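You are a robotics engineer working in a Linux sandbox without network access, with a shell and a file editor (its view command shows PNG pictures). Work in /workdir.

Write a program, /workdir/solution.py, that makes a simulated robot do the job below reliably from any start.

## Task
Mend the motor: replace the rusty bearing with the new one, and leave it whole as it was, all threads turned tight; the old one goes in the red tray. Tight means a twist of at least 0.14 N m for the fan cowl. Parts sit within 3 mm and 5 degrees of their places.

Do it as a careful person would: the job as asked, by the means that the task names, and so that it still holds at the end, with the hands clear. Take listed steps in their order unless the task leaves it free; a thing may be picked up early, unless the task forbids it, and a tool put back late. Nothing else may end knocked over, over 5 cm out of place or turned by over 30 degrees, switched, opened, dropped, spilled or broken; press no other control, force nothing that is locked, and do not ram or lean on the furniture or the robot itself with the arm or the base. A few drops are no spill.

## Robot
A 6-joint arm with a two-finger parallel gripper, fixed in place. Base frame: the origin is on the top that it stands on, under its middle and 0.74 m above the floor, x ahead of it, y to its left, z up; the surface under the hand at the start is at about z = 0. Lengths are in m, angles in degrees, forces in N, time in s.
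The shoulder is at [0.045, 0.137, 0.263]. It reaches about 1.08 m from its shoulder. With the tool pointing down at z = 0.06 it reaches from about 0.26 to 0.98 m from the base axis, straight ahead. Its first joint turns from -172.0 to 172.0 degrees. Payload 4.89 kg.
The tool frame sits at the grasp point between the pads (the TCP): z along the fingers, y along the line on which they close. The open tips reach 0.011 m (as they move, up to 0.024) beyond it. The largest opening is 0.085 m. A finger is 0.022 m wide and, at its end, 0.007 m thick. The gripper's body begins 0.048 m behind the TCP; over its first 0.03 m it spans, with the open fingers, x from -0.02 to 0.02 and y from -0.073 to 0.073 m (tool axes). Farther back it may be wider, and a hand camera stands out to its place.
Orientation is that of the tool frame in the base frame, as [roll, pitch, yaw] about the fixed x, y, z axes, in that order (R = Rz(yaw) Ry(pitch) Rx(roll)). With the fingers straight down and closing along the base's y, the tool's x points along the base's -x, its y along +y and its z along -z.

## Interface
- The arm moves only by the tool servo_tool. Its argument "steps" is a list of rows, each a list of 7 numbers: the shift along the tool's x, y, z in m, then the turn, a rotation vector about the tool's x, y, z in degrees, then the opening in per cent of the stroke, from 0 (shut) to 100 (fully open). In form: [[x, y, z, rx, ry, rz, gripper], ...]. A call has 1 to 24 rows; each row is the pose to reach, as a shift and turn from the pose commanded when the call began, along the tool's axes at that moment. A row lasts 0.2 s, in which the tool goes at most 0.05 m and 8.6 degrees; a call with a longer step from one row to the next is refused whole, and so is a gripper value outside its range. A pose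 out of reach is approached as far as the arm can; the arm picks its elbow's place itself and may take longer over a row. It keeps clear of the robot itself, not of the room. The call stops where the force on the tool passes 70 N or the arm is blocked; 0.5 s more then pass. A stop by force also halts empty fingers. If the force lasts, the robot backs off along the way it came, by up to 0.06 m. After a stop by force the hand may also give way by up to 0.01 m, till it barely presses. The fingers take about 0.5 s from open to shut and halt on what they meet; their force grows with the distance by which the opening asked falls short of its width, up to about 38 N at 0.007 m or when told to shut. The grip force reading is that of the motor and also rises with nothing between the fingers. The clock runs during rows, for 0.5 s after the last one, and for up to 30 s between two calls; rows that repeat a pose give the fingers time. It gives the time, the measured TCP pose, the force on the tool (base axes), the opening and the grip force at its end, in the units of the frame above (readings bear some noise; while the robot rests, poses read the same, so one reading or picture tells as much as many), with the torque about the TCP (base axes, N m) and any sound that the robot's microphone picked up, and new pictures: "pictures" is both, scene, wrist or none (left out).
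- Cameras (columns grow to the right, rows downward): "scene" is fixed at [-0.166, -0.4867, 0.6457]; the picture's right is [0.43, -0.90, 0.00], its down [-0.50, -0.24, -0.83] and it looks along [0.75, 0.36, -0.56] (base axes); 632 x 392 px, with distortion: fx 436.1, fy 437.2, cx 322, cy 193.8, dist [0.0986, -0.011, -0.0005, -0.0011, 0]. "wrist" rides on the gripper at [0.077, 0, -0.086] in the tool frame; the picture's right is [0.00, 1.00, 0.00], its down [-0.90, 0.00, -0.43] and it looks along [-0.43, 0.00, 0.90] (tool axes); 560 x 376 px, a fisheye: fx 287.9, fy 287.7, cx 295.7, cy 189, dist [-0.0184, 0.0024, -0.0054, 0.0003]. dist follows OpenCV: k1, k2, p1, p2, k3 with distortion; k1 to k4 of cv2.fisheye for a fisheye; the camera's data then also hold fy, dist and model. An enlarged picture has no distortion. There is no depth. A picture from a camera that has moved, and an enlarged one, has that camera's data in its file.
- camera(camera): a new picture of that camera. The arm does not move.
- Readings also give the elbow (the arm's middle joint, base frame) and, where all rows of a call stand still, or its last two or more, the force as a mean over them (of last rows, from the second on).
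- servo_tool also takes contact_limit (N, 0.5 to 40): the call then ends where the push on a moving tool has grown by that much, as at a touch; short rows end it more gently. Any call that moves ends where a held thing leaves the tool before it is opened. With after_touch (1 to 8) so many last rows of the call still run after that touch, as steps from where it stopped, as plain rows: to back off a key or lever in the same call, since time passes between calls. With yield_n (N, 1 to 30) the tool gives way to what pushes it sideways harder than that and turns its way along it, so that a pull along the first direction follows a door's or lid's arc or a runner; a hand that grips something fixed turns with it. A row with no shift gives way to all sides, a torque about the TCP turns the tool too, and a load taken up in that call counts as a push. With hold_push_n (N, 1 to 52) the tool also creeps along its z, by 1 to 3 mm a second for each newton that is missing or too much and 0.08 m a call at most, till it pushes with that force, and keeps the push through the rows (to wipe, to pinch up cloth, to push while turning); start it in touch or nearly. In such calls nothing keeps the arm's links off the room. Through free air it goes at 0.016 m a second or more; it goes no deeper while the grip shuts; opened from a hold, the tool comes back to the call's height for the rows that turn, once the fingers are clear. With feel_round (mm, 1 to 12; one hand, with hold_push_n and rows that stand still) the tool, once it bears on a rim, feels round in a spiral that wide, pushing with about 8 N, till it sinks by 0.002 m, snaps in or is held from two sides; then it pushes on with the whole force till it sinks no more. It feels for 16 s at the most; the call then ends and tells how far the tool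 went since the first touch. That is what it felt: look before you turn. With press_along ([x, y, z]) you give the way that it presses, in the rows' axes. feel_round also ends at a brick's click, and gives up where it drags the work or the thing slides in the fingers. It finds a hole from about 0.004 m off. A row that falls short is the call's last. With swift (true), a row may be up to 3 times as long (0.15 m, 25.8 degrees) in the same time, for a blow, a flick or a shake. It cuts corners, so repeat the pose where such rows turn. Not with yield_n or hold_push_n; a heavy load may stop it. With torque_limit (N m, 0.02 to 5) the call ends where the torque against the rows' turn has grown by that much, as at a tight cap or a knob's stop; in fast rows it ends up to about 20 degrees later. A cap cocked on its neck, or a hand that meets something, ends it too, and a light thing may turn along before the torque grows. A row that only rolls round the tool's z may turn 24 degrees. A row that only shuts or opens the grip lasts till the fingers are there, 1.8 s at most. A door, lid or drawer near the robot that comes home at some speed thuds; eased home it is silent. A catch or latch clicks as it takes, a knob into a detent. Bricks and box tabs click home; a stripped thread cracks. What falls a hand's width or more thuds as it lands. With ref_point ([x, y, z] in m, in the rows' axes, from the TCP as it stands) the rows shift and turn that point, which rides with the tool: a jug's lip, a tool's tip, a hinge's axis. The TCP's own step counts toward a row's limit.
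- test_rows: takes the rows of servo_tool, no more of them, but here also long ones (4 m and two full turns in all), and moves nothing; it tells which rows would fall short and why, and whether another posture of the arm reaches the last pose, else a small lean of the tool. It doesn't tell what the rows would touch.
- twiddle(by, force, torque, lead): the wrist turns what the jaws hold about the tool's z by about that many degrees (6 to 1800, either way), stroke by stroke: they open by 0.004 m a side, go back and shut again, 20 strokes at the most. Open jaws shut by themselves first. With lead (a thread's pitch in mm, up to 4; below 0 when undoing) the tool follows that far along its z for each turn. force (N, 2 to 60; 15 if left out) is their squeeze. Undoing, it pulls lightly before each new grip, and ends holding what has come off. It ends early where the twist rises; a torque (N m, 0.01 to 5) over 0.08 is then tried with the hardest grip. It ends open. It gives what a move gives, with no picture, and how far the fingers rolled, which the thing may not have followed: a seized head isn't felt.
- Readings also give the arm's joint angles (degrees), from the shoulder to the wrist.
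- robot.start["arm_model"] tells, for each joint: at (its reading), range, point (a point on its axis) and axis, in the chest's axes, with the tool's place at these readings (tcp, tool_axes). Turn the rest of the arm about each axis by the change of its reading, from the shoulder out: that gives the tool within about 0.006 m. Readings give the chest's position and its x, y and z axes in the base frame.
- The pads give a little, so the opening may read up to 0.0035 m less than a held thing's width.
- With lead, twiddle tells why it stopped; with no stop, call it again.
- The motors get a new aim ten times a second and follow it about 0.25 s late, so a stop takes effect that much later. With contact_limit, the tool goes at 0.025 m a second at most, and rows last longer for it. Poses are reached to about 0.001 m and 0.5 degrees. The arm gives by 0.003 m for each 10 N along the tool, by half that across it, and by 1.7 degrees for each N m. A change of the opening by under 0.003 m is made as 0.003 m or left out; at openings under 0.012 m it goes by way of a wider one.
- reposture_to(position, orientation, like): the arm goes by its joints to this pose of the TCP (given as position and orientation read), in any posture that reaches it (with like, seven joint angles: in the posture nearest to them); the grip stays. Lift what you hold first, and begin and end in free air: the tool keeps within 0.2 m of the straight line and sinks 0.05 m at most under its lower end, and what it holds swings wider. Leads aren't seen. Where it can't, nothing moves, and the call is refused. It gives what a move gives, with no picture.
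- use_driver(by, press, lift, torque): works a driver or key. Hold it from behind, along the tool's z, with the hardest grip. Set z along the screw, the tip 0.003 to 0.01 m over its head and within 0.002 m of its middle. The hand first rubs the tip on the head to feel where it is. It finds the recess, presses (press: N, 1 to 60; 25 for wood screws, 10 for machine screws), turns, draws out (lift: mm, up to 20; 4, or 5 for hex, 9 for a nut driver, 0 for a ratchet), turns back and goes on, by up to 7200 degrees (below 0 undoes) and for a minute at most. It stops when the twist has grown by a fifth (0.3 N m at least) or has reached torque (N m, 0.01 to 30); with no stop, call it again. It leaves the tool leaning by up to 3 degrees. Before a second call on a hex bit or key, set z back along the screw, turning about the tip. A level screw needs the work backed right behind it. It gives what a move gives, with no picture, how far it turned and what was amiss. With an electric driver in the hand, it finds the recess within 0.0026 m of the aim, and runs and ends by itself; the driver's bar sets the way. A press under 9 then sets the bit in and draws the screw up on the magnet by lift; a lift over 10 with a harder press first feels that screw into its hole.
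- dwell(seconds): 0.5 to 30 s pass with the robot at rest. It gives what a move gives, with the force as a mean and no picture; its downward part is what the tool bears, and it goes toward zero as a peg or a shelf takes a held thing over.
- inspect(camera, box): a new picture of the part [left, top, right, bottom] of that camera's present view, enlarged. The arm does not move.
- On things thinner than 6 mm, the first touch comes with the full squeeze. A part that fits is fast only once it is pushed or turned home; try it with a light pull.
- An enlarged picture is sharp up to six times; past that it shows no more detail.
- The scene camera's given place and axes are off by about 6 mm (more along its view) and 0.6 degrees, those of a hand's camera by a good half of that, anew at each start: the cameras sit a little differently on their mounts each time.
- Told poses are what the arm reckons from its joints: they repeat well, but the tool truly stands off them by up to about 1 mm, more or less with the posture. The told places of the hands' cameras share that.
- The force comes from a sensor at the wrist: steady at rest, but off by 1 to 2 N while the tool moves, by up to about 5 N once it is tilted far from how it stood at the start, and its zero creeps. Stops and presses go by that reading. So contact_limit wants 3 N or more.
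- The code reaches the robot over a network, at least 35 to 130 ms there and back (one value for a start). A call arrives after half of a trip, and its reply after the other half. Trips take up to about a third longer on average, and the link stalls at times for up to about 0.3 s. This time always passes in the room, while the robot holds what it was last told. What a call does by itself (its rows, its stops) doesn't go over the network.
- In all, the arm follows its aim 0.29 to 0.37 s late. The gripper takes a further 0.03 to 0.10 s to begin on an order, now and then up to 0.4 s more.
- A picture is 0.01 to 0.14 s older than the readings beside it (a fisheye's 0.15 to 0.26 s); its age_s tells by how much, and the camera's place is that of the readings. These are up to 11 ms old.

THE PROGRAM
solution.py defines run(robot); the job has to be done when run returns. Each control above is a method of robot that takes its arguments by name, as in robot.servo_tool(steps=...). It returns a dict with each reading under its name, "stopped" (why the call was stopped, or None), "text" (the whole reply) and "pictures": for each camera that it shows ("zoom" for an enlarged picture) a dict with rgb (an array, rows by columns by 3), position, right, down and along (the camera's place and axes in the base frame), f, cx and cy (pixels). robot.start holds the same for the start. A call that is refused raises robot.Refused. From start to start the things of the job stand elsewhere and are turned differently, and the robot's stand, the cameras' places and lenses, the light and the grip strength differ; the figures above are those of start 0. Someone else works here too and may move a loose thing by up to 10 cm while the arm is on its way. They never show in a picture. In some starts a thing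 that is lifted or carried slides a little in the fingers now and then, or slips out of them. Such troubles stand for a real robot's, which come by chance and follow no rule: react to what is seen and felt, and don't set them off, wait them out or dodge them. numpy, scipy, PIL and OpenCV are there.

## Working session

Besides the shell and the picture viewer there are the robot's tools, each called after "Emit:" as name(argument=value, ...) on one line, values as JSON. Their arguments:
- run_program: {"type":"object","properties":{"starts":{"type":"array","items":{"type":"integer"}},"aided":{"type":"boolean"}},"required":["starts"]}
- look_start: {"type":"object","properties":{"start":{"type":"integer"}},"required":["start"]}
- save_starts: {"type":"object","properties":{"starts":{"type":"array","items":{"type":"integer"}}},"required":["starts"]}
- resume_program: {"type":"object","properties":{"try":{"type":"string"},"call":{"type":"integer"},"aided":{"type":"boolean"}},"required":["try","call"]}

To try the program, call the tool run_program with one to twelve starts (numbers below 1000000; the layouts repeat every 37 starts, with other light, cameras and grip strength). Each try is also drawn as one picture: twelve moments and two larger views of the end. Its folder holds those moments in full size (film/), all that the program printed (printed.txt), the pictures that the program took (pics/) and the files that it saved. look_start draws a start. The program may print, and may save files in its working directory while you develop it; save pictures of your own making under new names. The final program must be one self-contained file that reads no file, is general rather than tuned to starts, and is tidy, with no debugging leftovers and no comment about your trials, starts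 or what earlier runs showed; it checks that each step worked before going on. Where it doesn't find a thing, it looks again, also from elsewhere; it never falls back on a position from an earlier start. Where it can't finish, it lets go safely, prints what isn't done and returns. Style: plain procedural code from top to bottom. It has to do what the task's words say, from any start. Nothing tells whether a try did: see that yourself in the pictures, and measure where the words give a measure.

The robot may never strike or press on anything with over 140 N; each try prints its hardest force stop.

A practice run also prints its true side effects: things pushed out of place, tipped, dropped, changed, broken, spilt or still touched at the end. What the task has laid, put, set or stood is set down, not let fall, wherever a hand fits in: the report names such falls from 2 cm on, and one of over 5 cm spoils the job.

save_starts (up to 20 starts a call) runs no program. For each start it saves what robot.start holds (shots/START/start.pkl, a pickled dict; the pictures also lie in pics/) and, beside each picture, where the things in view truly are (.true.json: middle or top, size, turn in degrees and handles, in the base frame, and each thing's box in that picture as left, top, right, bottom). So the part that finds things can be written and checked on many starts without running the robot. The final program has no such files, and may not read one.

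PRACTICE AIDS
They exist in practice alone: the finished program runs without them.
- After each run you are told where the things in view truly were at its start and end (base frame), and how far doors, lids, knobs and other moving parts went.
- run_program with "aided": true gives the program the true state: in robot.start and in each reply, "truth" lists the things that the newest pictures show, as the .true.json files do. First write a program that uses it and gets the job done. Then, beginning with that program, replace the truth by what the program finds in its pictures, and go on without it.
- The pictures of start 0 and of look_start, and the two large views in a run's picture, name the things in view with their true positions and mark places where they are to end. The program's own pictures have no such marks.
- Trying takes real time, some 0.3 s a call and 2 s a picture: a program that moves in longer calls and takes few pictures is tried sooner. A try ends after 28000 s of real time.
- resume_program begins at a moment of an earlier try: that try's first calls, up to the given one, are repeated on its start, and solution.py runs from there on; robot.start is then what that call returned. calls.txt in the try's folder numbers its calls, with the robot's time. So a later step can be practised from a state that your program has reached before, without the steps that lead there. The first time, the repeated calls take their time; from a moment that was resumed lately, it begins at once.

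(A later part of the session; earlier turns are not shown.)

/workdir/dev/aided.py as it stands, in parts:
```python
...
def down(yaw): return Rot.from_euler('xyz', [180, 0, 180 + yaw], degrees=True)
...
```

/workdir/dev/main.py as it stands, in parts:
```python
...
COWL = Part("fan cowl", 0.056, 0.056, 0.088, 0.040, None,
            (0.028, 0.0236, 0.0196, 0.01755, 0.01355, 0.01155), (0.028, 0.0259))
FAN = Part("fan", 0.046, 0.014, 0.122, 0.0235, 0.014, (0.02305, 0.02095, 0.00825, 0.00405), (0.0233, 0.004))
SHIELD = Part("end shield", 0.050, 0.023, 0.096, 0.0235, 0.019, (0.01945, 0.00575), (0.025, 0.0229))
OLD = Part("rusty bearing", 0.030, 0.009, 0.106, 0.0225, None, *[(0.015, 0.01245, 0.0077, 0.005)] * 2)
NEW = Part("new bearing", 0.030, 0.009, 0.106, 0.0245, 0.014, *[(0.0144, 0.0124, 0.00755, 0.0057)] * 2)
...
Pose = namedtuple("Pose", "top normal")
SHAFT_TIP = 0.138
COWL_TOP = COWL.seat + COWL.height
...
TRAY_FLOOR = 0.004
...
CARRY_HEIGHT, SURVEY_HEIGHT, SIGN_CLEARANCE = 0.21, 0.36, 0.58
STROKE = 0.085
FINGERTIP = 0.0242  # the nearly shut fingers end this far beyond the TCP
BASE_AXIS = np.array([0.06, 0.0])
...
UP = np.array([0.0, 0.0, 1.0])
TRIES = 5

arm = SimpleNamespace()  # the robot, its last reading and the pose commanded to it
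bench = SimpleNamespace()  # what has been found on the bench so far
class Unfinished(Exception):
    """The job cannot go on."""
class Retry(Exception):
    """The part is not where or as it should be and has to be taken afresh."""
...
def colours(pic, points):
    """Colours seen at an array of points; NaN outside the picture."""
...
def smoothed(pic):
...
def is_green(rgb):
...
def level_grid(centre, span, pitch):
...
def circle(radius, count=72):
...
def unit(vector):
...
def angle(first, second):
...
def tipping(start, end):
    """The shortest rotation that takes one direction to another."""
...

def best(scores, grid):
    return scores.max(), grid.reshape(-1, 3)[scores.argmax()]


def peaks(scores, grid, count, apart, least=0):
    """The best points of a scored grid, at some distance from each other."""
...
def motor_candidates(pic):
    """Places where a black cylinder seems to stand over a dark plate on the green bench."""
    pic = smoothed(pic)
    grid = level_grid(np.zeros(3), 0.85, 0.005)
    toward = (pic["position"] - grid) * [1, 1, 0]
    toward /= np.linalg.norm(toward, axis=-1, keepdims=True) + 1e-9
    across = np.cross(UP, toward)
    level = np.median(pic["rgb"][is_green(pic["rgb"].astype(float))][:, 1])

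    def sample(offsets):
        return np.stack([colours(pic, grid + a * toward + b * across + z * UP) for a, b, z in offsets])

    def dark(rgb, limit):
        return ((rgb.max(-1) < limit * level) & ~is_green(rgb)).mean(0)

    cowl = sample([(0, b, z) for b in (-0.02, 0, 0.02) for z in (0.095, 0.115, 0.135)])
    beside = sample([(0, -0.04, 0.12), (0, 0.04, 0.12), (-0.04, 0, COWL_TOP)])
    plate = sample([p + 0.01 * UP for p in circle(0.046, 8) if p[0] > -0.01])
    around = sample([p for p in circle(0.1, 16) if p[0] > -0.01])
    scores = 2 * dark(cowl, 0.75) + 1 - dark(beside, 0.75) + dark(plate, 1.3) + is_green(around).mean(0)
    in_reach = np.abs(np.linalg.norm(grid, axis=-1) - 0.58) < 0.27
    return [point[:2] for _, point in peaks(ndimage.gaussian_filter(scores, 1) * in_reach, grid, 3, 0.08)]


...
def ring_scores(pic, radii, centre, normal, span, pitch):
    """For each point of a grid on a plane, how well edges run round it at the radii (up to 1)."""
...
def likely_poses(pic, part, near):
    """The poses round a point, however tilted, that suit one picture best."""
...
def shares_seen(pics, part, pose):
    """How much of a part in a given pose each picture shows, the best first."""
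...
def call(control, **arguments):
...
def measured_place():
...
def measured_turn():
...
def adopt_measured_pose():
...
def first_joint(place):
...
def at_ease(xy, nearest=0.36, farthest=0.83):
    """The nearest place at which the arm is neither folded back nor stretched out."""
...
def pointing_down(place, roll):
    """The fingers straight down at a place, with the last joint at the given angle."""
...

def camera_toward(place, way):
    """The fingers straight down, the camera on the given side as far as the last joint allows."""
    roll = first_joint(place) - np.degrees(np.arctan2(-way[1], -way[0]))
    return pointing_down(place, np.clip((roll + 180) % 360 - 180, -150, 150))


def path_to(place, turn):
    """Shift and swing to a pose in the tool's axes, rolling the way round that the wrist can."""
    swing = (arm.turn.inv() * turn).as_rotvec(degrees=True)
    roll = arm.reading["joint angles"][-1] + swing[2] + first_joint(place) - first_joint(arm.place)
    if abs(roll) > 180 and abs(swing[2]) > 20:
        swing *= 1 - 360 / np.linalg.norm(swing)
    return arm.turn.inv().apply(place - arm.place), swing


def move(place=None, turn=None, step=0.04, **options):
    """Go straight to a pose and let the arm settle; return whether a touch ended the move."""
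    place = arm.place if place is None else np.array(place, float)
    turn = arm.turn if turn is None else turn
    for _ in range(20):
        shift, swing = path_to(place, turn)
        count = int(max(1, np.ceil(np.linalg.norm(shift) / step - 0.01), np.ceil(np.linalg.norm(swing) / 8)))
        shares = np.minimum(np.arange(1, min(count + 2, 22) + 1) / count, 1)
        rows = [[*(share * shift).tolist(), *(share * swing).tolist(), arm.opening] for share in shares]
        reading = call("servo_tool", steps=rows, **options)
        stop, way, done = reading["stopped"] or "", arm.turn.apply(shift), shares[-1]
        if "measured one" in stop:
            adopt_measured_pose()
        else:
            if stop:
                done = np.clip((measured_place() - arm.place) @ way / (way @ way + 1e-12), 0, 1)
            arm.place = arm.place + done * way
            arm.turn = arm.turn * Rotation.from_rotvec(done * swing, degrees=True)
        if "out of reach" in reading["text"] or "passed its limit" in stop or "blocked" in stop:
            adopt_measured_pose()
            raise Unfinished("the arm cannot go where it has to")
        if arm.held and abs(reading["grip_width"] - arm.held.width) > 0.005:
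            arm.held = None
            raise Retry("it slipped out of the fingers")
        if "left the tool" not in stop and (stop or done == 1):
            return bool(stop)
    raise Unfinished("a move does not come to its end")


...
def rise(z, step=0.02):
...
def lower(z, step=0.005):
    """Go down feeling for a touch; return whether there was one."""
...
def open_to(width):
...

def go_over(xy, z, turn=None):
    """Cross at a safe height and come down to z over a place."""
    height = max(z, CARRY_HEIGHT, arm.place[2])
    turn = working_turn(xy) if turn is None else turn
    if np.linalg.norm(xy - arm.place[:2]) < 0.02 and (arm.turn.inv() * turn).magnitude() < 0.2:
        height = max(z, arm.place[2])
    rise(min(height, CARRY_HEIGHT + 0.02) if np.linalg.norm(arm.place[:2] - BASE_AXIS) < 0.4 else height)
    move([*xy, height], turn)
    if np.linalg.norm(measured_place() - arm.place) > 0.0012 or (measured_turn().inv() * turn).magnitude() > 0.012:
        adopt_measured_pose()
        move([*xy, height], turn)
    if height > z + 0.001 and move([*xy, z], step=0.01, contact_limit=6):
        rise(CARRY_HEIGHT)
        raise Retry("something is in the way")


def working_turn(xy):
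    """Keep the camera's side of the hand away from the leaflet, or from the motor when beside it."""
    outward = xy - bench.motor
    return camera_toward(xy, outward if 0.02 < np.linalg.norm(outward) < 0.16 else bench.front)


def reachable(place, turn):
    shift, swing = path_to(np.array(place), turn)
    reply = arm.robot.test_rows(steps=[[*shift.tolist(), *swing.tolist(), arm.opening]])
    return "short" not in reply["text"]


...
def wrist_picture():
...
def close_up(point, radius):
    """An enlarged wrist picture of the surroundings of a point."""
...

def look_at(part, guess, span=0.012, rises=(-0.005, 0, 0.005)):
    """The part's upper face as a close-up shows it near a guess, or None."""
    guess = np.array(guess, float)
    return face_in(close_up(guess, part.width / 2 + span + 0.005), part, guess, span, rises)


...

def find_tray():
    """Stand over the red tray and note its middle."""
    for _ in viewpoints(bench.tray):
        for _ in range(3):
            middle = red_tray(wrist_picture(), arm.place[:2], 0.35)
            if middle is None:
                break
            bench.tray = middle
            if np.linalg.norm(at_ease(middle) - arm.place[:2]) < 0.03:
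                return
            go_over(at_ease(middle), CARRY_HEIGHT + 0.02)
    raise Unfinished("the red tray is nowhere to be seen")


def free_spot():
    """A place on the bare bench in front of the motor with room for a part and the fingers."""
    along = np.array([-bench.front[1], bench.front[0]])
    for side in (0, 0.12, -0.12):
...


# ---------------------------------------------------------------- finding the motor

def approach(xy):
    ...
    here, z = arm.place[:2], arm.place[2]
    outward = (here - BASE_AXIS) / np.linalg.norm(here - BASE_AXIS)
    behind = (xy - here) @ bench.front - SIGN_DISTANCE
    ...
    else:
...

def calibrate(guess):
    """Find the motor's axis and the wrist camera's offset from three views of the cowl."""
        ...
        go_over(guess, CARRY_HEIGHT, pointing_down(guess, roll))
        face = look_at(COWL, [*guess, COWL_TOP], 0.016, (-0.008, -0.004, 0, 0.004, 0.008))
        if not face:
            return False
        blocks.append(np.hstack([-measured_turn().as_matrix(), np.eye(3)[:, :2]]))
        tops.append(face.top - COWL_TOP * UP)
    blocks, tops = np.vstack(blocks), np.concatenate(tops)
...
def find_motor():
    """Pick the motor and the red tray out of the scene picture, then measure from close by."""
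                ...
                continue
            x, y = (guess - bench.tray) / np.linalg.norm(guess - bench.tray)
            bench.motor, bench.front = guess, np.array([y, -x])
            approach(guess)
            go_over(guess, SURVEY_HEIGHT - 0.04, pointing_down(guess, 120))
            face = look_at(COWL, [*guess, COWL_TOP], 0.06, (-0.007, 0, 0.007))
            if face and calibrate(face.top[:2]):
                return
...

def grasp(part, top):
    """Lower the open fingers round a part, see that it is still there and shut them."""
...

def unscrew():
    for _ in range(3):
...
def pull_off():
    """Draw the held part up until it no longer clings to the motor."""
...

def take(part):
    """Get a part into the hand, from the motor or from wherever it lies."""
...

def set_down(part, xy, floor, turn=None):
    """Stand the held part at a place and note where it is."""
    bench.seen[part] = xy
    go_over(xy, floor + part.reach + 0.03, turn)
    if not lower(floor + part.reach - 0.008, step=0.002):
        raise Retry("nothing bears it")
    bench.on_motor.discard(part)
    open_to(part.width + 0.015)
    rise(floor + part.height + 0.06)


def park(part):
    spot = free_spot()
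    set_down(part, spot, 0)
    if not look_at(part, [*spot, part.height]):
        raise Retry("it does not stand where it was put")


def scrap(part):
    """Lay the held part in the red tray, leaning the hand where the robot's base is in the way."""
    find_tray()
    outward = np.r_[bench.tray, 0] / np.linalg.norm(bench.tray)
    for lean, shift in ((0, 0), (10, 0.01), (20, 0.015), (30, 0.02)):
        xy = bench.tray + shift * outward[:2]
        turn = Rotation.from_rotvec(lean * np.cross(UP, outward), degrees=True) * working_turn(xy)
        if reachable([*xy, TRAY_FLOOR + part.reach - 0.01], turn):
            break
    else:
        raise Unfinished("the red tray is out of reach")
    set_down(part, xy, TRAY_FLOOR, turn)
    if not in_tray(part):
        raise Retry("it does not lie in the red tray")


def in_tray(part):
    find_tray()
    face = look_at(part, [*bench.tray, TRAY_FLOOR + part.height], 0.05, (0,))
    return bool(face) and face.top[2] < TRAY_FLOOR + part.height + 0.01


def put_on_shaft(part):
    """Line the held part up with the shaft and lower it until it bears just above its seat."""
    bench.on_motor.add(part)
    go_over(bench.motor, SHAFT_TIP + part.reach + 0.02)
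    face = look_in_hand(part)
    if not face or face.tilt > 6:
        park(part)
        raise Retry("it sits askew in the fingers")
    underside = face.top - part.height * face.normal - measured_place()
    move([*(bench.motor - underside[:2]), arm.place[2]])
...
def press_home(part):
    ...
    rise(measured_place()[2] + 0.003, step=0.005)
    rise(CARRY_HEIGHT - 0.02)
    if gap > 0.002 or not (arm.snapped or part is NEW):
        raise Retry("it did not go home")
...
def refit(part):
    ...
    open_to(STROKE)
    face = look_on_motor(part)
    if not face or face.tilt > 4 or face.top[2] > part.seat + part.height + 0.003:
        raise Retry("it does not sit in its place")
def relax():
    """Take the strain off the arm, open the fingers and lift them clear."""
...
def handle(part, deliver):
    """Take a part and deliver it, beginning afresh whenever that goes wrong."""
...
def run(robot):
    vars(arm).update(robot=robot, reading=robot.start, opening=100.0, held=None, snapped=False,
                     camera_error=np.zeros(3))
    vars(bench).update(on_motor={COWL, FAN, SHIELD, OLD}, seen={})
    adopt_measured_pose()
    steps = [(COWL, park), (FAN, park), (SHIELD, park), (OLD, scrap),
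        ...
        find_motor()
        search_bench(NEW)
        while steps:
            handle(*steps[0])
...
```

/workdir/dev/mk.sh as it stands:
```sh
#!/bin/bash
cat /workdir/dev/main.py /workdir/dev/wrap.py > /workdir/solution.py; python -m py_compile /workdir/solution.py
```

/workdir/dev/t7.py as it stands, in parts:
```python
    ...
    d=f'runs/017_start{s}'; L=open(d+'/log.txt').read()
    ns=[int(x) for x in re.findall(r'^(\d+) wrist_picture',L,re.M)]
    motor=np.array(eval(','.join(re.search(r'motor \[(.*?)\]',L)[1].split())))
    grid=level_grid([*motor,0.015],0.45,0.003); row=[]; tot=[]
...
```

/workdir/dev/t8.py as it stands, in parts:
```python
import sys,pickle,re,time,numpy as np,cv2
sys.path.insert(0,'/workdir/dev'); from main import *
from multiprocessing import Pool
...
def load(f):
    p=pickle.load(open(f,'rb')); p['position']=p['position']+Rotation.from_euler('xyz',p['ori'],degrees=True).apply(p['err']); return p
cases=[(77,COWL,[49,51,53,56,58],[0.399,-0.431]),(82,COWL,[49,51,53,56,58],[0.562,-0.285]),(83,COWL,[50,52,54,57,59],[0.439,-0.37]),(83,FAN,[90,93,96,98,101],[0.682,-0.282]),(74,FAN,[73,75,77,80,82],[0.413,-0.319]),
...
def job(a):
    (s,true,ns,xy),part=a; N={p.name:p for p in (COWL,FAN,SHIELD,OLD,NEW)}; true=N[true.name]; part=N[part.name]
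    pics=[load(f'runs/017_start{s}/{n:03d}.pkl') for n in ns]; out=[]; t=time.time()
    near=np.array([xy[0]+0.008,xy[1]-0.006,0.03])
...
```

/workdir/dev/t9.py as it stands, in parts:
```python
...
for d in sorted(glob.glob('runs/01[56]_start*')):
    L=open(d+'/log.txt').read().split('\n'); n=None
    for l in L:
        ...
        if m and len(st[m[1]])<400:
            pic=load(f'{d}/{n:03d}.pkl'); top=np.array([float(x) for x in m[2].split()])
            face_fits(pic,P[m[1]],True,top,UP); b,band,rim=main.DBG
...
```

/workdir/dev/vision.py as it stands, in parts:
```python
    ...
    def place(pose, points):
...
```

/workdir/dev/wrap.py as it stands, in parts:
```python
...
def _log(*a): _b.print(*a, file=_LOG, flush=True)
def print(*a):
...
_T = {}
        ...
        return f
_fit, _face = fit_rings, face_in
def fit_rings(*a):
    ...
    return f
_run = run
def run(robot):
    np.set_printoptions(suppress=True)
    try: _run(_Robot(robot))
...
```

```bash
cd /workdir; cat /tmp/vis/neg.txt; python - <<'E'
s=open('dev/main.py').read()
def sub(old,new,cnt=1):
    global s
    assert s.count(old)>=1,old
    if cnt==1: assert s.count(old)==1,(s.count(old),old)
    s=s.replace(old,new)
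def between(a,b,new):
    global s
    i=s.index(a); j=s.index(b,i); s=s[:i]+new+s[j:]
sub("(0.028, 0.0259))","(0.0278, 0.0263))")
sub("TRIES = 5","LEAN_CAMERA_UP, LEAN_CAMERA_DOWN = 78, -48  # how far the hand can lean close over the bench\nTRIES = 8")
sub("    return [point[:2] for _, point in peaks(","    return [point[:2] for point in peaks(")
sub('''def best(scores, grid):''','''def tilt(pose):
    return angle(pose.normal, UP)


def best(scores, grid):''')
between("def camera_toward","def path_to",'''def camera_toward(place, way, limit=170):
    """The fingers straight down, the camera on the given side as far as the last joint allows."""
    roll = first_joint(place) - np.degrees(np.arctan2(-way[1], -way[0]))
    return pointing_down(place, np.clip((roll + 180) % 360 - 180, -limit, limit))


def working_turn(xy):
    """Keep the camera's side of the hand away from the leaflet, or from the motor when beside it."""
    outward = xy - bench.motor
    return camera_toward(xy, outward if 0.02 < np.linalg.norm(outward) < 0.16 else bench.front, 150)


def leaning(xy, way, lean):
    """The hand leaning back in a direction, the camera on top for a positive lean, else below."""
    return camera_toward(xy, way if lean < 0 else -way) * Rotation.from_euler("y", lean, degrees=True)


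def straightened(turn):
    return tipping(turn.apply(UP), -UP) * turn


''')
sub('''            arm.held = None
            raise Retry("it slipped out of the fingers")''','''            bench.seen[arm.held], arm.held = measured_place()[:2], None
            raise Retry("it slipped out of the fingers")''')
between("def go_over","def reachable",'''def go_over(xy, z, turn=None):
    """Cross at a safe height with the fingers down, then come down to z over a place."""
    turn = working_turn(xy) if turn is None else turn
    height = max(z, arm.place[2])
    if np.linalg.norm(xy - arm.place[:2]) < 0.02 and (arm.turn.inv() * turn).magnitude() < 0.2:
        move([*xy, height], turn)
    else:
        height = max(height, CARRY_HEIGHT)
        rise(CARRY_HEIGHT if np.linalg.norm(arm.place[:2] - BASE_AXIS) < 0.4 else height)
        if angle(arm.turn.apply(UP), -UP) > 5:
            move(turn=straightened(arm.turn))
        move([*xy, height], straightened(turn), step=0.02 if arm.held else 0.04)
    if np.linalg.norm(measured_place() - arm.place) > 0.0012 or (measured_turn().inv() * turn).magnitude() > 0.012:
        adopt_measured_pose()
        move([*xy, height], turn)
    if height > z + 0.001 and move([*xy, z], step=0.01, contact_limit=6):
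        rise(CARRY_HEIGHT)
        raise Retry("something is in the way")


''')
between("def look_at","def find_tray",'''def look_at(part, top, span=0.012, rises=(-0.005, 0, 0.005)):
    """The pose of a part that a close-up shows about upright with its top near a point, or None."""
    guess = Pose(np.array(top, float), UP)
    pose, share = pose_in(close_up(guess.top, part.width / 2 + span + 0.005), part, guess, span, rises)
    return pose if share >= LEAST_SHARE and pose.top[2] > part.height - 0.006 else None


def on_shaft(pose):
    return np.linalg.norm(pose.top[:2] - bench.motor) < 0.005 and tilt(pose) < 20


def look_on_motor(part):
    """The part's pose if it is on the shaft, at its seat or above it."""
    top = part.seat + part.height
    go_over(bench.motor, max(0.19, top + 0.06))
    pose = look_at(part, [*bench.motor, top + 0.008], rises=np.arange(-0.008, 0.013, 0.004))
    return pose if pose and on_shaft(pose) else None


def look_in_hand(part):
    """The pose of the part between the fingers."""
    guess = measured_place() + (part.height - part.reach) * UP
    return look_at(part, guess, 0.008, (-0.008, -0.004, 0, 0.004))


def look_around(part):
    """The part's pose, seen from close by, if it stands anywhere in the wrist camera's view."""
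    below = np.array([*arm.place[:2], part.height + 0.002])
    scores, grid = ring_scores(wrist_picture(), part.rings, below, UP, 0.33, 0.001)
    for point in peaks(scores, grid, 3, 0.02, 0.33):
        pose = look_at(part, point)
        if pose:
            go_over(pose.top[:2], pose.top[2] + 0.06)
            return look_at(part, pose.top)
    return None


def examine(part, point):
    """The part's pose, however it lies near a point, if views from two sides agree on it."""
    pics, poses = [], []
    for way in circle(1, 8)[:, :2]:
        xy = at_ease(point[:2] + 0.6 * (CARRY_HEIGHT - point[2]) * way)
        if (xy - bench.motor) @ bench.front > -0.02:
            go_over(xy, CARRY_HEIGHT, camera_toward(xy, way))
            pics.append(close_up(point, 0.06))
            poses += likely_poses(pics[-1], part, point)
    rated = [(shares_seen(pics, part, pose) + [0], pose) for pose in poses]
    shares, pose = max(rated, key=lambda trial: sum(trial[0]), default=([0, 0], None))
    return pose if shares[1] >= LEAST_SHARE else None


def turn_round(near):
    """Stand high over a place three ways, so that the bench all round it can be seen."""
    xy = at_ease(near, 0.42, 0.78)
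    for roll in (-120, 0, 120):
        go_over(xy, SURVEY_HEIGHT, pointing_down(xy, roll))
        yield


def viewpoints(near):
    """Go to ever more places from which the bench round a point can be seen."""
    go_over(at_ease(near), CARRY_HEIGHT)
    yield
    yield from turn_round(bench.motor)
    for side in (0.25, -0.25):
        yield from turn_round(bench.motor + 0.15 * bench.front + side * bench.along)


def survey():
    return [smoothed(wrist_picture()) for _ in turn_round(bench.motor)]


def changed_places():
    """The motor's top and the places on the bench that no longer look as they did at first."""
    grid = level_grid([*bench.motor, 0.015], 0.45, 0.003)
    changed = False
    for first, now in zip(bench.at_first, survey()):
        change = np.log((colours(now, grid) + 12) / (colours(first, grid) + 12))
        changed |= np.linalg.norm(change - np.nanmedian(change, (0, 1)), axis=-1) > 0.3
    offsets = grid[..., :2] - bench.motor
    changed &= (offsets @ bench.front > -0.08) & (np.linalg.norm(offsets, axis=-1) > 0.05)
    blots = ndimage.gaussian_filter(1.0 * ndimage.binary_opening(changed), 4)
    return [np.array([*bench.motor, SHAFT_TIP]), *(spot + 0.01 * UP for spot in peaks(blots, grid, 10, 0.05, 0.2))]


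def search_bench(part):
    """The pose of a loose part: looked for standing first, then lying in any way."""
    near = bench.seen[part]
    for _ in viewpoints(near):
        pose = look_around(part)
        if pose:
            return pose
    for point in sorted(changed_places(), key=lambda point: np.linalg.norm(point[:2] - near)):
        pose = examine(part, point)
        if pose:
            return pose
    raise Unfinished(f"the {part.name} is nowhere to be seen")


''')
sub("go_over(at_ease(middle), CARRY_HEIGHT + 0.02)","go_over(at_ease(middle), CARRY_HEIGHT)")
between("def free_spot","# ---------------------------------------------------------------- finding",'''def room_round(free, pitch):
    """For each point of a grid, the distance to the nearest one that is not free."""
    return pitch * ndimage.distance_transform_edt(np.pad(ndimage.median_filter(free, 3), 1))[1:-1, 1:-1]


def handy(grid):
    """Which points of a grid lie well in front of the motor and in easy reach."""
    return (((grid[..., :2] - bench.motor) @ bench.front > 0.12)
            & (np.abs(np.linalg.norm(grid[..., :2] - BASE_AXIS, axis=-1) - 0.6) < 0.23))


def free_spot():
    """A place on the bare bench with room for a part and the fingers."""
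    for side in (0, 0.12, -0.12):
        xy = at_ease(bench.motor + 0.23 * bench.front + side * bench.along)
        go_over(xy, CARRY_HEIGHT)
        grid = level_grid([*xy, 0], 0.3, 0.004)
        room = room_round(is_green(colours(smoothed(wrist_picture()), grid)), 0.004)
        distance = np.linalg.norm(grid[..., :2] - bench.motor, axis=-1)
        usable = handy(grid) & (room > 0.06) & (distance > 0.21)
        if usable.any():
            return best((1 + np.minimum(room, 0.08) - 0.2 * distance) * usable, grid)[1][:2]
    raise Unfinished("there is no free place on the bench")


def can_lean(spot, way):
    """Whether the arm can lay the hand down from a place in a direction, its own joints well up."""
    wrist = spot + 0.24 * way
    aside = (np.degrees(np.arctan2(way[1], way[0])) - first_joint(wrist) + 180) % 360 - 180
    return way @ bench.front > 0.4 and 35 < abs(aside) < 80 and 0.42 < np.linalg.norm(wrist - BASE_AXIS) < 0.8


def turning_place():
    """A place on the bare bench and a direction from it in which the hand has room to lie down."""
    grid = level_grid([*bench.motor, 0], 0.9, 0.005)
    bare = np.any([is_green(colours(pic, grid)) for pic in survey()], 0)
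    outline = cv2.convexHull(cv2.findNonZero(bare.astype(np.uint8)))
    beyond = cv2.fillConvexPoly(np.zeros(bare.shape, np.uint8), outline, 1) == 0
    clearance = room_round(bare | beyond, 0.005)

    def merit(spot, way):
        lane = (spot + np.outer(np.arange(0, 0.31, 0.02), way) - grid[0, 0, :2]) / 0.005
        room = ndimage.map_coordinates(clearance, lane.T, order=0).min()
        return min(room, 0.1) - 0.1 * np.linalg.norm(spot - bench.motor)

    spots = grid[handy(grid) & (room_round(bare, 0.005) > 0.07)][::7, :2]
    options = [(spot, way) for spot in spots for way in circle(1, 24)[:, :2] if can_lean(spot, way)]
    if not options:
        raise Unfinished("there is no room on the bench to turn a part over")
    return max(options, key=lambda option: merit(*option))


''')
sub('''        face = look_at(COWL, [*guess, COWL_TOP], 0.016, (-0.008, -0.004, 0, 0.004, 0.008))
        if not face:''','''        pose = look_at(COWL, [*guess, COWL_TOP], 0.016, (-0.008, -0.004, 0, 0.004, 0.008))
        if not pose:''')
sub("tops.append(face.top","tops.append(pose.top")
sub('''            x, y = (guess - bench.tray) / np.linalg.norm(guess - bench.tray)
            bench.motor, bench.front = guess, np.array([y, -x])''','''            bench.motor, bench.along = guess, unit(guess - bench.tray)
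            bench.front = np.array([bench.along[1], -bench.along[0]])''')
sub('''            face = look_at(COWL, [*guess, COWL_TOP], 0.06, (-0.007, 0, 0.007))
            if face and calibrate(face.top[:2]):''','''            pose = look_at(COWL, [*guess, COWL_TOP], 0.06, (-0.007, 0, 0.007))
            if pose and calibrate(pose.top[:2]):''')
sub("outward = (here - BASE_AXIS) / np.linalg.norm(here - BASE_AXIS)","outward = unit(here - BASE_AXIS)")
between("def grasp","def unscrew",'''def gripping_turn(pose):
    """How to hold the hand to take a loose part across its width; another way after each miss."""
    xy = pose.top[:2]
    way = working_turn(xy).apply([1, 0, 0])
    if not 25 < tilt(pose) < 155:
        way = Rotation.from_euler("z", (0, 45, -45, 90)[arm.misses % 4], degrees=True).apply(way)
    elif way @ pose.normal < 0 and (xy - bench.motor) @ bench.front < 0.15:
        way = -pose.normal
    else:
        way = pose.normal
    beside_motor = pose.top[2] < COWL.seat and np.linalg.norm(xy - bench.motor) < 0.09
    return leaning(xy, way, -15) if beside_motor else camera_toward(xy, way)


def grasp(part, pose, turn):
    """Lower the open fingers round a part, see that it is still there and shut them."""
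    middle = pose.top - part.height / 2 * pose.normal
    z = max(FINGERTIP, middle[2] + part.reach - part.height / 2 - 0.008 * np.hypot(*pose.normal[:2]))
    arm.misses += 1
    open_to(part.width + 0.025)
    go_over(middle[:2] - 0.012 * turn.apply(UP)[:2], z + 0.045, turn)
    if lower(z, step=0.004):
        raise Retry("the fingers do not go down round it")
    if tilt(pose) < UPRIGHT:
        there = look_at(part, pose.top, 0.008, (0,))
        if not there or np.linalg.norm(there.top - pose.top) > 0.004:
            raise Retry("it is not between the fingers")
    open_to(0)
    if abs(arm.reading["grip_width"] - part.width) > 0.004:
        raise Retry("the fingers did not get hold of it")
    arm.held, arm.misses = part, 0


''')
between("def take","def park",'''def set_down(part, xy, floor, turn=None):
    """Lower the held part until it bears at a place, and let go."""
    go_over(xy, floor + part.reach + 0.03, turn)
    if not lower(floor + 0.012, step=0.002):
        raise Retry("nothing bears it")
    bench.seen[part] = xy
    open_to(part.width + 0.015)
    rise(floor + part.height + 0.06)


def stand_up(part, pose):
    """Set a toppled part down as nearly upright as the hand can turn it, so that it rights itself."""
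    spot, way = turning_place()
    grasp(part, pose, gripping_turn(pose))
    pull_off()
    if tilt(pose) > 135:
        set_down(part, spot, 0, camera_toward(spot, way))
        pose = Pose(np.array([*spot, 0]), -UP)
        grasp(part, pose, leaning(spot, way, LEAN_CAMERA_DOWN))
    x, _, z = arm.turn.inv().apply(pose.normal)
    lean = np.clip(np.degrees(np.arctan2(x, -z)), LEAN_CAMERA_DOWN, LEAN_CAMERA_UP)
    set_down(part, spot, 0, leaning(spot, way, lean))


def take(part):
    """Get a part into the hand, upright, from the motor or from wherever it lies."""
    open_to(STROKE)
    by_motor = np.linalg.norm(bench.seen[part] - bench.motor) < 0.1
    pose = by_motor and look_on_motor(part) or search_bench(part)
    bench.seen[part] = pose.top[:2]
    if on_shaft(pose):
        grasp(part, Pose(np.array([*bench.motor, pose.top[2]]), UP), working_turn(bench.motor))
        if part is COWL:
            unscrew()
        else:
            pull_off()
        rise(SHAFT_TIP + part.reach + 0.015, step=0.005)
    elif tilt(pose) < UPRIGHT:
        grasp(part, pose, gripping_turn(pose))
    else:
        stand_up(part, pose)
        raise Retry("it had to be stood up first")
    rise(CARRY_HEIGHT)


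''')
sub("outward = np.r_[bench.tray, 0] / np.linalg.norm(bench.tray)","outward = unit(np.r_[bench.tray, 0])")
sub('''    face = look_at(part, [*bench.tray, TRAY_FLOOR + part.height], 0.05, (0,))
    return bool(face) and face.top[2] <''','''    pose = look_at(part, [*bench.tray, TRAY_FLOOR + part.height], 0.05, (0,))
    return bool(pose) and pose.top[2] <''')
sub('''    bench.on_motor.add(part)
''','''    bench.seen[part] = bench.motor
''')
sub('''    face = look_in_hand(part)
    if not face or face.tilt > 6:''','''    pose = look_in_hand(part)
    if not pose or tilt(pose) > 6:''')
sub("underside = face.top - part.height * face.normal","underside = pose.top - part.height * pose.normal")
sub("    rise(CARRY_HEIGHT - 0.02)\n","    rise(CARRY_HEIGHT - 0.02)\n")
sub('''    face = look_on_motor(part)
    if not face or face.tilt > 4 or face.top[2] >''','''    pose = look_on_motor(part)
    if not pose or tilt(pose) > 4 or pose.top[2] >''')
sub('''held=None, snapped=False,
                     camera_error=np.zeros(3))
    vars(bench).update(on_motor={COWL, FAN, SHIELD, OLD}, seen={})
''','''held=None, snapped=False, misses=0,
                     camera_error=np.zeros(3))
''')
sub('''        search_bench(NEW)
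''','''        bench.at_first = survey()
        bench.seen = dict.fromkeys((COWL, FAN, SHIELD, OLD, NEW), bench.motor)
        bench.seen[NEW] = search_bench(NEW).top[:2]
''')
sub("TRIES = 8","UPRIGHT = 8  # a part that leans less than this is taken as standing\nLEAST_SHARE = 0.55  # of a face's rings that have to be seen\nTRIES = 8")
open('dev/main.py','w').write(s)

w=open('dev/wrap.py').read()
i=w.index("_fit, _face ="); j=w.index("_run = run")
w=w[:i]+'''_look = look_at
_pose_in = pose_in
def pose_in(*a):
    r = _pose_in(*a); _T['last'] = r; return r
def look_at(part, *a, **k):
    f = _look(part, *a, **k); p, sh = _T['last']
    _log('      face', part.name, p.top.round(4), 'share', round(sh, 2), 'tilt', round(tilt(p), 1), 'OK' if f else 'NONE')
    return f
def _spy(name):
    g = globals()[name]
    def f(*a, **k):
        r = g(*a, **k); _log('      ', name, [getattr(x, 'name', x) for x in a], '->', r); return r
    globals()[name] = f
for _n in ('examine', 'changed_places', 'turning_place'): _spy(_n)
'''+w[j:]
w=w.replace("np.set_printoptions(suppress=True)","np.set_printoptions(suppress=True, precision=4)")
open('dev/wrap.py','w').write(w)
E
python -m pyflakes dev/main.py 2>&1 | head; grep -n "face\b" dev/main.py | head -20; grep -n on_motor dev/main.py
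```

```text
python3.13: No module named pyflakes
5:its upper face. Lengths are in m, angles in degrees, forces in N.
26:# top: middle of a part's upper face; normal: the way in which that face looks.
43:LEAST_SHARE = 0.55  # of a face's rings that have to be seen
243:    """A part's pose near a guessed one, from the face turned to the camera, and the share seen."""
454:def look_on_motor(part):
748:    pose = by_motor and look_on_motor(part) or search_bench(part)
861:    pose = look_on_motor(part)
```

```bash
cd /workdir; cat > dev/t10.py <<'E'
import sys,pickle,re,numpy as np,cv2
sys.path.insert(0,'/workdir/dev'); import main; from main import *
from PIL import Image
np.set_printoptions(suppress=True,precision=3,linewidth=200)
def load(f):
    p=pickle.load(open(f,'rb')); p['position']=p['position']+Rotation.from_euler('xyz',p['ori'],degrees=True).apply(p['err']); return p
for s in (74,75,77,82,83,86):
    d=f'runs/017_start{s}'; L=open(d+'/log.txt').read()
    ns=[int(x) for x in re.findall(r'^(\d+) wrist_picture',L,re.M)]
    bench.motor=np.array(eval(','.join(re.search(r'motor \[(.*?)\]',L)[1].split())))
    pics=[load(f'{d}/{n:03d}.pkl') for n in ns]
    tray=[t for p in pics for t in (p['truth'] or []) if t['name']=='red tray'][0]['top'][:2]
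    bench.along=unit(bench.motor-tray); bench.front=np.array([bench.along[1],-bench.along[0]])
    bench.at_first=[smoothed(p) for p in pics[:3]]
    main.survey=lambda: [smoothed(p) for p in pics[-3:]]
    T={t['name']:t for p in pics[-3:] for t in (p['truth'] or []) if 'centre' in t}
    C=np.array(changed_places()); print(s,len(C))
    used=set()
    for k,t in T.items():
        e=np.linalg.norm(C[:,:2]-t['centre'][:2],axis=1); print('   ',k,t['centre'],t['tilt'],'nearest',e.argmin(),e.min().round(3))
    print('    rel',np.c_[(C[:,:2]-bench.motor)@bench.along,(C[:,:2]-bench.motor)@bench.front].round(2).tolist())
    import time; t=time.time(); spot,way=turning_place(); print('    turning',(spot-bench.motor)@bench.along,(spot-bench.motor)@bench.front,way@bench.along,way@bench.front,round(time.time()-t,1))
E
python dev/t10.py; cat /tmp/vis/neg.txt; pgrep -f t8.py
```

```text
74 11
    new bearing [0.776, -0.277, 0.009] 0 nearest 6 0.066
    rear end shield [0.472, -0.384, 0.012] 0 nearest 3 0.011
    motor fan [0.413, -0.319, 0.007] 180 nearest 2 0.011
    fan cowl [0.488, -0.28, 0.028] 0 nearest 1 0.002
    rusty bearing [0.68, -0.237, 0.005] 0 nearest 10 0.017
    leaflet [0.619, 0.054, 0.133] 0 nearest 8 0.171
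    red tray [0.31, -0.19, 0.015] 0 nearest 2 0.169
    white spares tray [0.788, -0.285, 0.007] 0 nearest 6 0.053
    rel [[0.0, 0.0], [-0.07, 0.11], [-0.14, 0.14], [-0.09, 0.2], [0.15, 0.1], [0.28, 0.16], [0.24, 0.19], [0.19, 0.07], [0.01, -0.06], [0.05, 0.03], [0.11, 0.08]]
    turning 0.05620363642332594 0.18190973380359146 -0.3588453530004377 0.9333970283977157 0.4
75 11
    new bearing [0.737, -0.341, 0.009] 0 nearest 4 0.125
    rear end shield [0.522, -0.5, 0.012] 0 nearest 3 0.01
    motor fan [0.475, -0.292, 0.007] 0 nearest 2 0.016
    fan cowl [0.411, -0.328, 0.028] 0 nearest 1 0.006
    rusty bearing [0.619, -0.389, 0.005] 0 nearest 4 0.006
    leaflet [0.54, -0.027, 0.133] 0 nearest 9 0.141
    white spares tray [0.737, -0.341, 0.007] 0 nearest 4 0.125
    red tray [0.31, -0.24, 0.015] 0 nearest 7 0.083
    rel [[0.0, 0.0], [-0.15, 0.09], [-0.1, 0.08], [-0.05, 0.27], [0.05, 0.17], [-0.19, 0.12], [-0.06, 0.02], [-0.18, 0.05], [0.04, 0.04], [0.03, -0.05], [-0.24, 0.38]]
    turning -0.1703476789685787 0.23346663202548898 -0.9135626836133424 0.40669795069669507 0.4
77 11
    new bearing [0.566, -0.348, 0.009] 0 nearest 4 0.042
    rear end shield [0.679, -0.242, 0.012] 180 nearest 2 0.016
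    motor fan [0.434, -0.281, 0.014] 18 nearest 3 0.003
    fan cowl [0.399, -0.431, 0.028] 90 nearest 1 0.009
    rusty bearing [0.595, -0.313, 0.019] 0 nearest 4 0.004
    leaflet [0.465, -0.043, 0.133] 0 nearest 7 0.111
    white spares tray [0.566, -0.348, 0.007] 0 nearest 4 0.042
    red tray [0.21, -0.242, 0.015] 0 nearest 5 0.113
    rel [[0.0, 0.0], [-0.07, 0.2], [0.21, 0.05], [-0.02, 0.07], [0.13, 0.11], [-0.15, -0.06], [-0.1, -0.06], [-0.01, -0.07], [0.13, 0.2], [-0.07, 0.25], [0.03, 0.14]]
    turning -0.21229045830238957 0.2041023304939057 -0.9131710297252229 0.4075765823281539 0.4
82 11
    new bearing [0.616, -0.207, 0.009] 0 nearest 9 0.058
    rear end shield [0.569, -0.36, 0.012] 180 nearest 2 0.007
    motor fan [0.463, -0.295, 0.007] 0 nearest 3 0.003
    fan cowl [0.635, -0.292, 0.028] 90 nearest 1 0.014
    rusty bearing [0.381, -0.288, 0.005] 0 nearest 6 0.005
    leaflet [0.465, 0.039, 0.133] 0 nearest 0 0.255
    white spares tray [0.616, -0.207, 0.007] 0 nearest 9 0.058
    red tray [0.21, -0.24, 0.015] 0 nearest 6 0.18
    rel [[0.0, 0.0], [0.16, 0.1], [0.11, 0.15], [0.01, 0.08], [0.21, 0.11], [-0.46, 0.03], [-0.07, 0.06], [-0.43, -0.01], [0.12, 0.06], [0.2, 0.06], [0.04, 0.04]]
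    turning -0.1347957497598623 0.136857976919034 -0.9128715598622525 0.40824688019184224 0.5
83 11
    new bearing [0.77, -0.136, 0.009] 0 nearest 5 0.118
    rear end shield [0.676, -0.375, 0.012] 180 nearest 2 0.002
    motor fan [0.682, -0.282, 0.007] 180 nearest 3 0.001
    fan cowl [0.439, -0.37, 0.028] 180 nearest 1 0.002
    rusty bearing [0.694, -0.224, 0.005] 0 nearest 5 0.004
    leaflet [0.534, 0.099, 0.133] 0 nearest 8 0.217
    white spares tray [0.77, -0.136, 0.007] 0 nearest 5 0.118
    red tray [0.36, -0.19, 0.015] 0 nearest 6 0.186
    rel [[0.0, 0.0], [-0.18, 0.19], [0.05, 0.21], [0.07, 0.12], [-0.22, 0.22], [0.08, 0.07], [-0.06, 0.02], [0.05, 0.03], [0.01, -0.06], [-0.13, 0.18], [-0.17, 0.24]]
    turning -0.051794710223202055 0.1656572002438916 -0.3539457546965893 0.935265952937437 0.4
86 11
    rel [[0.0, 0.0], [-0.1, 0.14], [0.12, 0.13], [0.1, 0.08], [-0.1, 0.19], [-0.14, 0.16], [-0.05, 0.03], [0.05, 0.04], [0.15, 0.09], [0.01, -0.06], [-0.11, 0.09]]
    turning 0.028857364934175973 0.2543467170783067 -0.35730048851326396 0.9339894865039364 0.4
5290
5298
5299
```

```bash
cd /workdir; python - <<'E'
s=open('dev/main.py').read()
old=s[s.index('def search_bench'):s.index('def find_tray')]
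s=s.replace(old,'''def search_bench(part):
    """The pose of a loose part: it is looked for standing first, then lying in any way."""
    for _ in viewpoints(bench.seen[part]):
        pose = look_around(part)
        if pose:
            return pose
    for point in changed_places():
        pose = examine(part, point)
        if pose:
            return pose
    raise Unfinished(f"the {part.name} is nowhere to be seen")


''')
open('dev/main.py','w').write(s)
E
cat > dev/exp3.py <<'E'


def run(robot):
    vars(arm).update(robot=robot, reading=robot.start, opening=100.0, held=None, snapped=False, misses=0, camera_error=np.zeros(3))
    adopt_measured_pose()
    find_motor()
    bench.at_first = survey()
    bench.seen = dict.fromkeys((COWL, FAN, SHIELD, OLD, NEW), bench.motor)
    names = {COWL: "fan cowl", FAN: "motor fan", SHIELD: "rear end shield", OLD: "rusty bearing"}
    def state(part):
        go_over(bench.seen[part], 0.25); call("dwell", seconds=2)
        t = {t['name']: t for t in arm.robot.camera(camera="wrist").get('truth') or []}.get(names[part])
        print("STATE", part.name, t and (t['centre'], t['tilt']))
        return t
    for part in (COWL, FAN, SHIELD):
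        try:
            handle(part, park)
            for k in range(2):
                t = state(part)
                if not t or 10 < t['tilt'] < 170:
                    pose = examine(part, np.array([*bench.seen[part], 0.025]))
                    if not pose: break
                    stand_up(part, pose)
                else:
                    stand_up(part, Pose(np.array([*t['centre'][:2], 0]), -UP))
            state(part)
        except (Retry, Unfinished) as e:
            print("trouble", part.name, e); relax()
E
cat dev/main.py dev/exp3.py dev/wrap.py > solution.py; python -m py_compile solution.py; cat /tmp/vis/neg.txt;  pgrep -f t8.py
```

```text
5290
5298
5299
```

Emit:
run_program(starts=[0,1], aided=true)

```text
start 0: the program ran to its end; ended at 998 s after 327 calls; force stops 0; side effects: none; picture: runs/018_start0/film.png
truly, at the start (base frame, m): new bearing middle [0.768, -0.273, 0.009], turned -32.0 degrees; motor fan middle [0.55, -0.165, 0.129], turned 0.0 degrees; fan cowl middle [0.55, -0.165, 0.116], turned 0.0 degrees; red tray top [0.31, -0.19, 0.004], turned 0.0 degrees; leaflet middle [0.619, 0.054, 0.133], turned -2.0 degrees
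truly, at the end (base frame, m): new bearing middle [0.768, -0.273, 0.009], turned -32.0 degrees; rear end shield middle [0.445, -0.511, 0.012], turned -58.0 degrees; motor fan middle [0.703, -0.427, 0.007], turned 10.0 degrees; fan cowl middle [0.451, -0.32, 0.028], turned -58.0 degrees; rusty bearing middle [0.55, -0.165, 0.111], turned 0.0 degrees; red tray top [0.31, -0.19, 0.004], turned 0.0 degrees; red tray middle [0.31, -0.19, 0.015], turned 0.0 degrees
STATE fan cowl ([0.408, -0.337, 0.028], 0)
STATE fan cowl ([0.584, -0.279, 0.028], 90)
STATE fan cowl ([0.451, -0.32, 0.028], 0)
STATE fan ([0.66, -0.364, 0.007], 0)
STATE fan ([0.544, -0.411, 0.007], 180)
STATE fan ([0.703, -0.427, 0.007], 0)
end shield: it slipped out of the fingers
STATE end shield ([0.524, -0.398, 0.012], 0)
trouble end shield it slipped out of the fingers

start 1: the program ran to its end; ended at 1190 s after 375 calls; force stops 0; side effects: none; picture: runs/018_start1/film.png
truly, at the start (base frame, m): new bearing middle [0.737, -0.341, 0.009], turned -7.0 degrees; motor fan middle [0.55, -0.215, 0.129], turned 0.0 degrees; fan cowl middle [0.55, -0.215, 0.116], turned 0.0 degrees; red tray top [0.31, -0.24, 0.004], turned 0.0 degrees; red tray middle [0.31, -0.24, 0.015], turned 0.0 degrees; leaflet middle [0.54, -0.027, 0.133], turned -5.0 degrees; white spares tray middle [0.737, -0.341, 0.007], turned -7.0 degrees
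truly, at the end (base frame, m): new bearing middle [0.737, -0.341, 0.009], turned -7.0 degrees; rear end shield middle [0.371, -0.394, 0.012], turned -11.0 degrees; motor fan middle [0.589, -0.454, 0.007], turned -16.0 degrees; fan cowl middle [0.487, -0.361, 0.028], turned -90.0 degrees; rusty bearing middle [0.55, -0.215, 0.111], turned 0.0 degrees; red tray top [0.31, -0.24, 0.004], turned 0.0 degrees; red tray middle [0.31, -0.24, 0.015], turned 0.0 degrees; leaflet middle [0.54, -0.027, 0.133], turned -5.0 degrees; white spares tray middle [0.737, -0.341, 0.007], turned -7.0 degrees
STATE fan cowl ([0.44, -0.416, 0.028], 0)
STATE fan cowl ([0.614, -0.401, 0.028], 90)
STATE fan cowl ([0.487, -0.361, 0.028], 0)
STATE fan ([0.551, -0.451, 0.007], 0)
STATE fan ([0.389, -0.481, 0.007], 180)
STATE fan ([0.589, -0.454, 0.007], 0)
STATE end shield ([0.383, -0.403, 0.012], 0)
STATE end shield ([0.476, -0.519, 0.012], 180)
STATE end shield ([0.371, -0.394, 0.012], 0)
```

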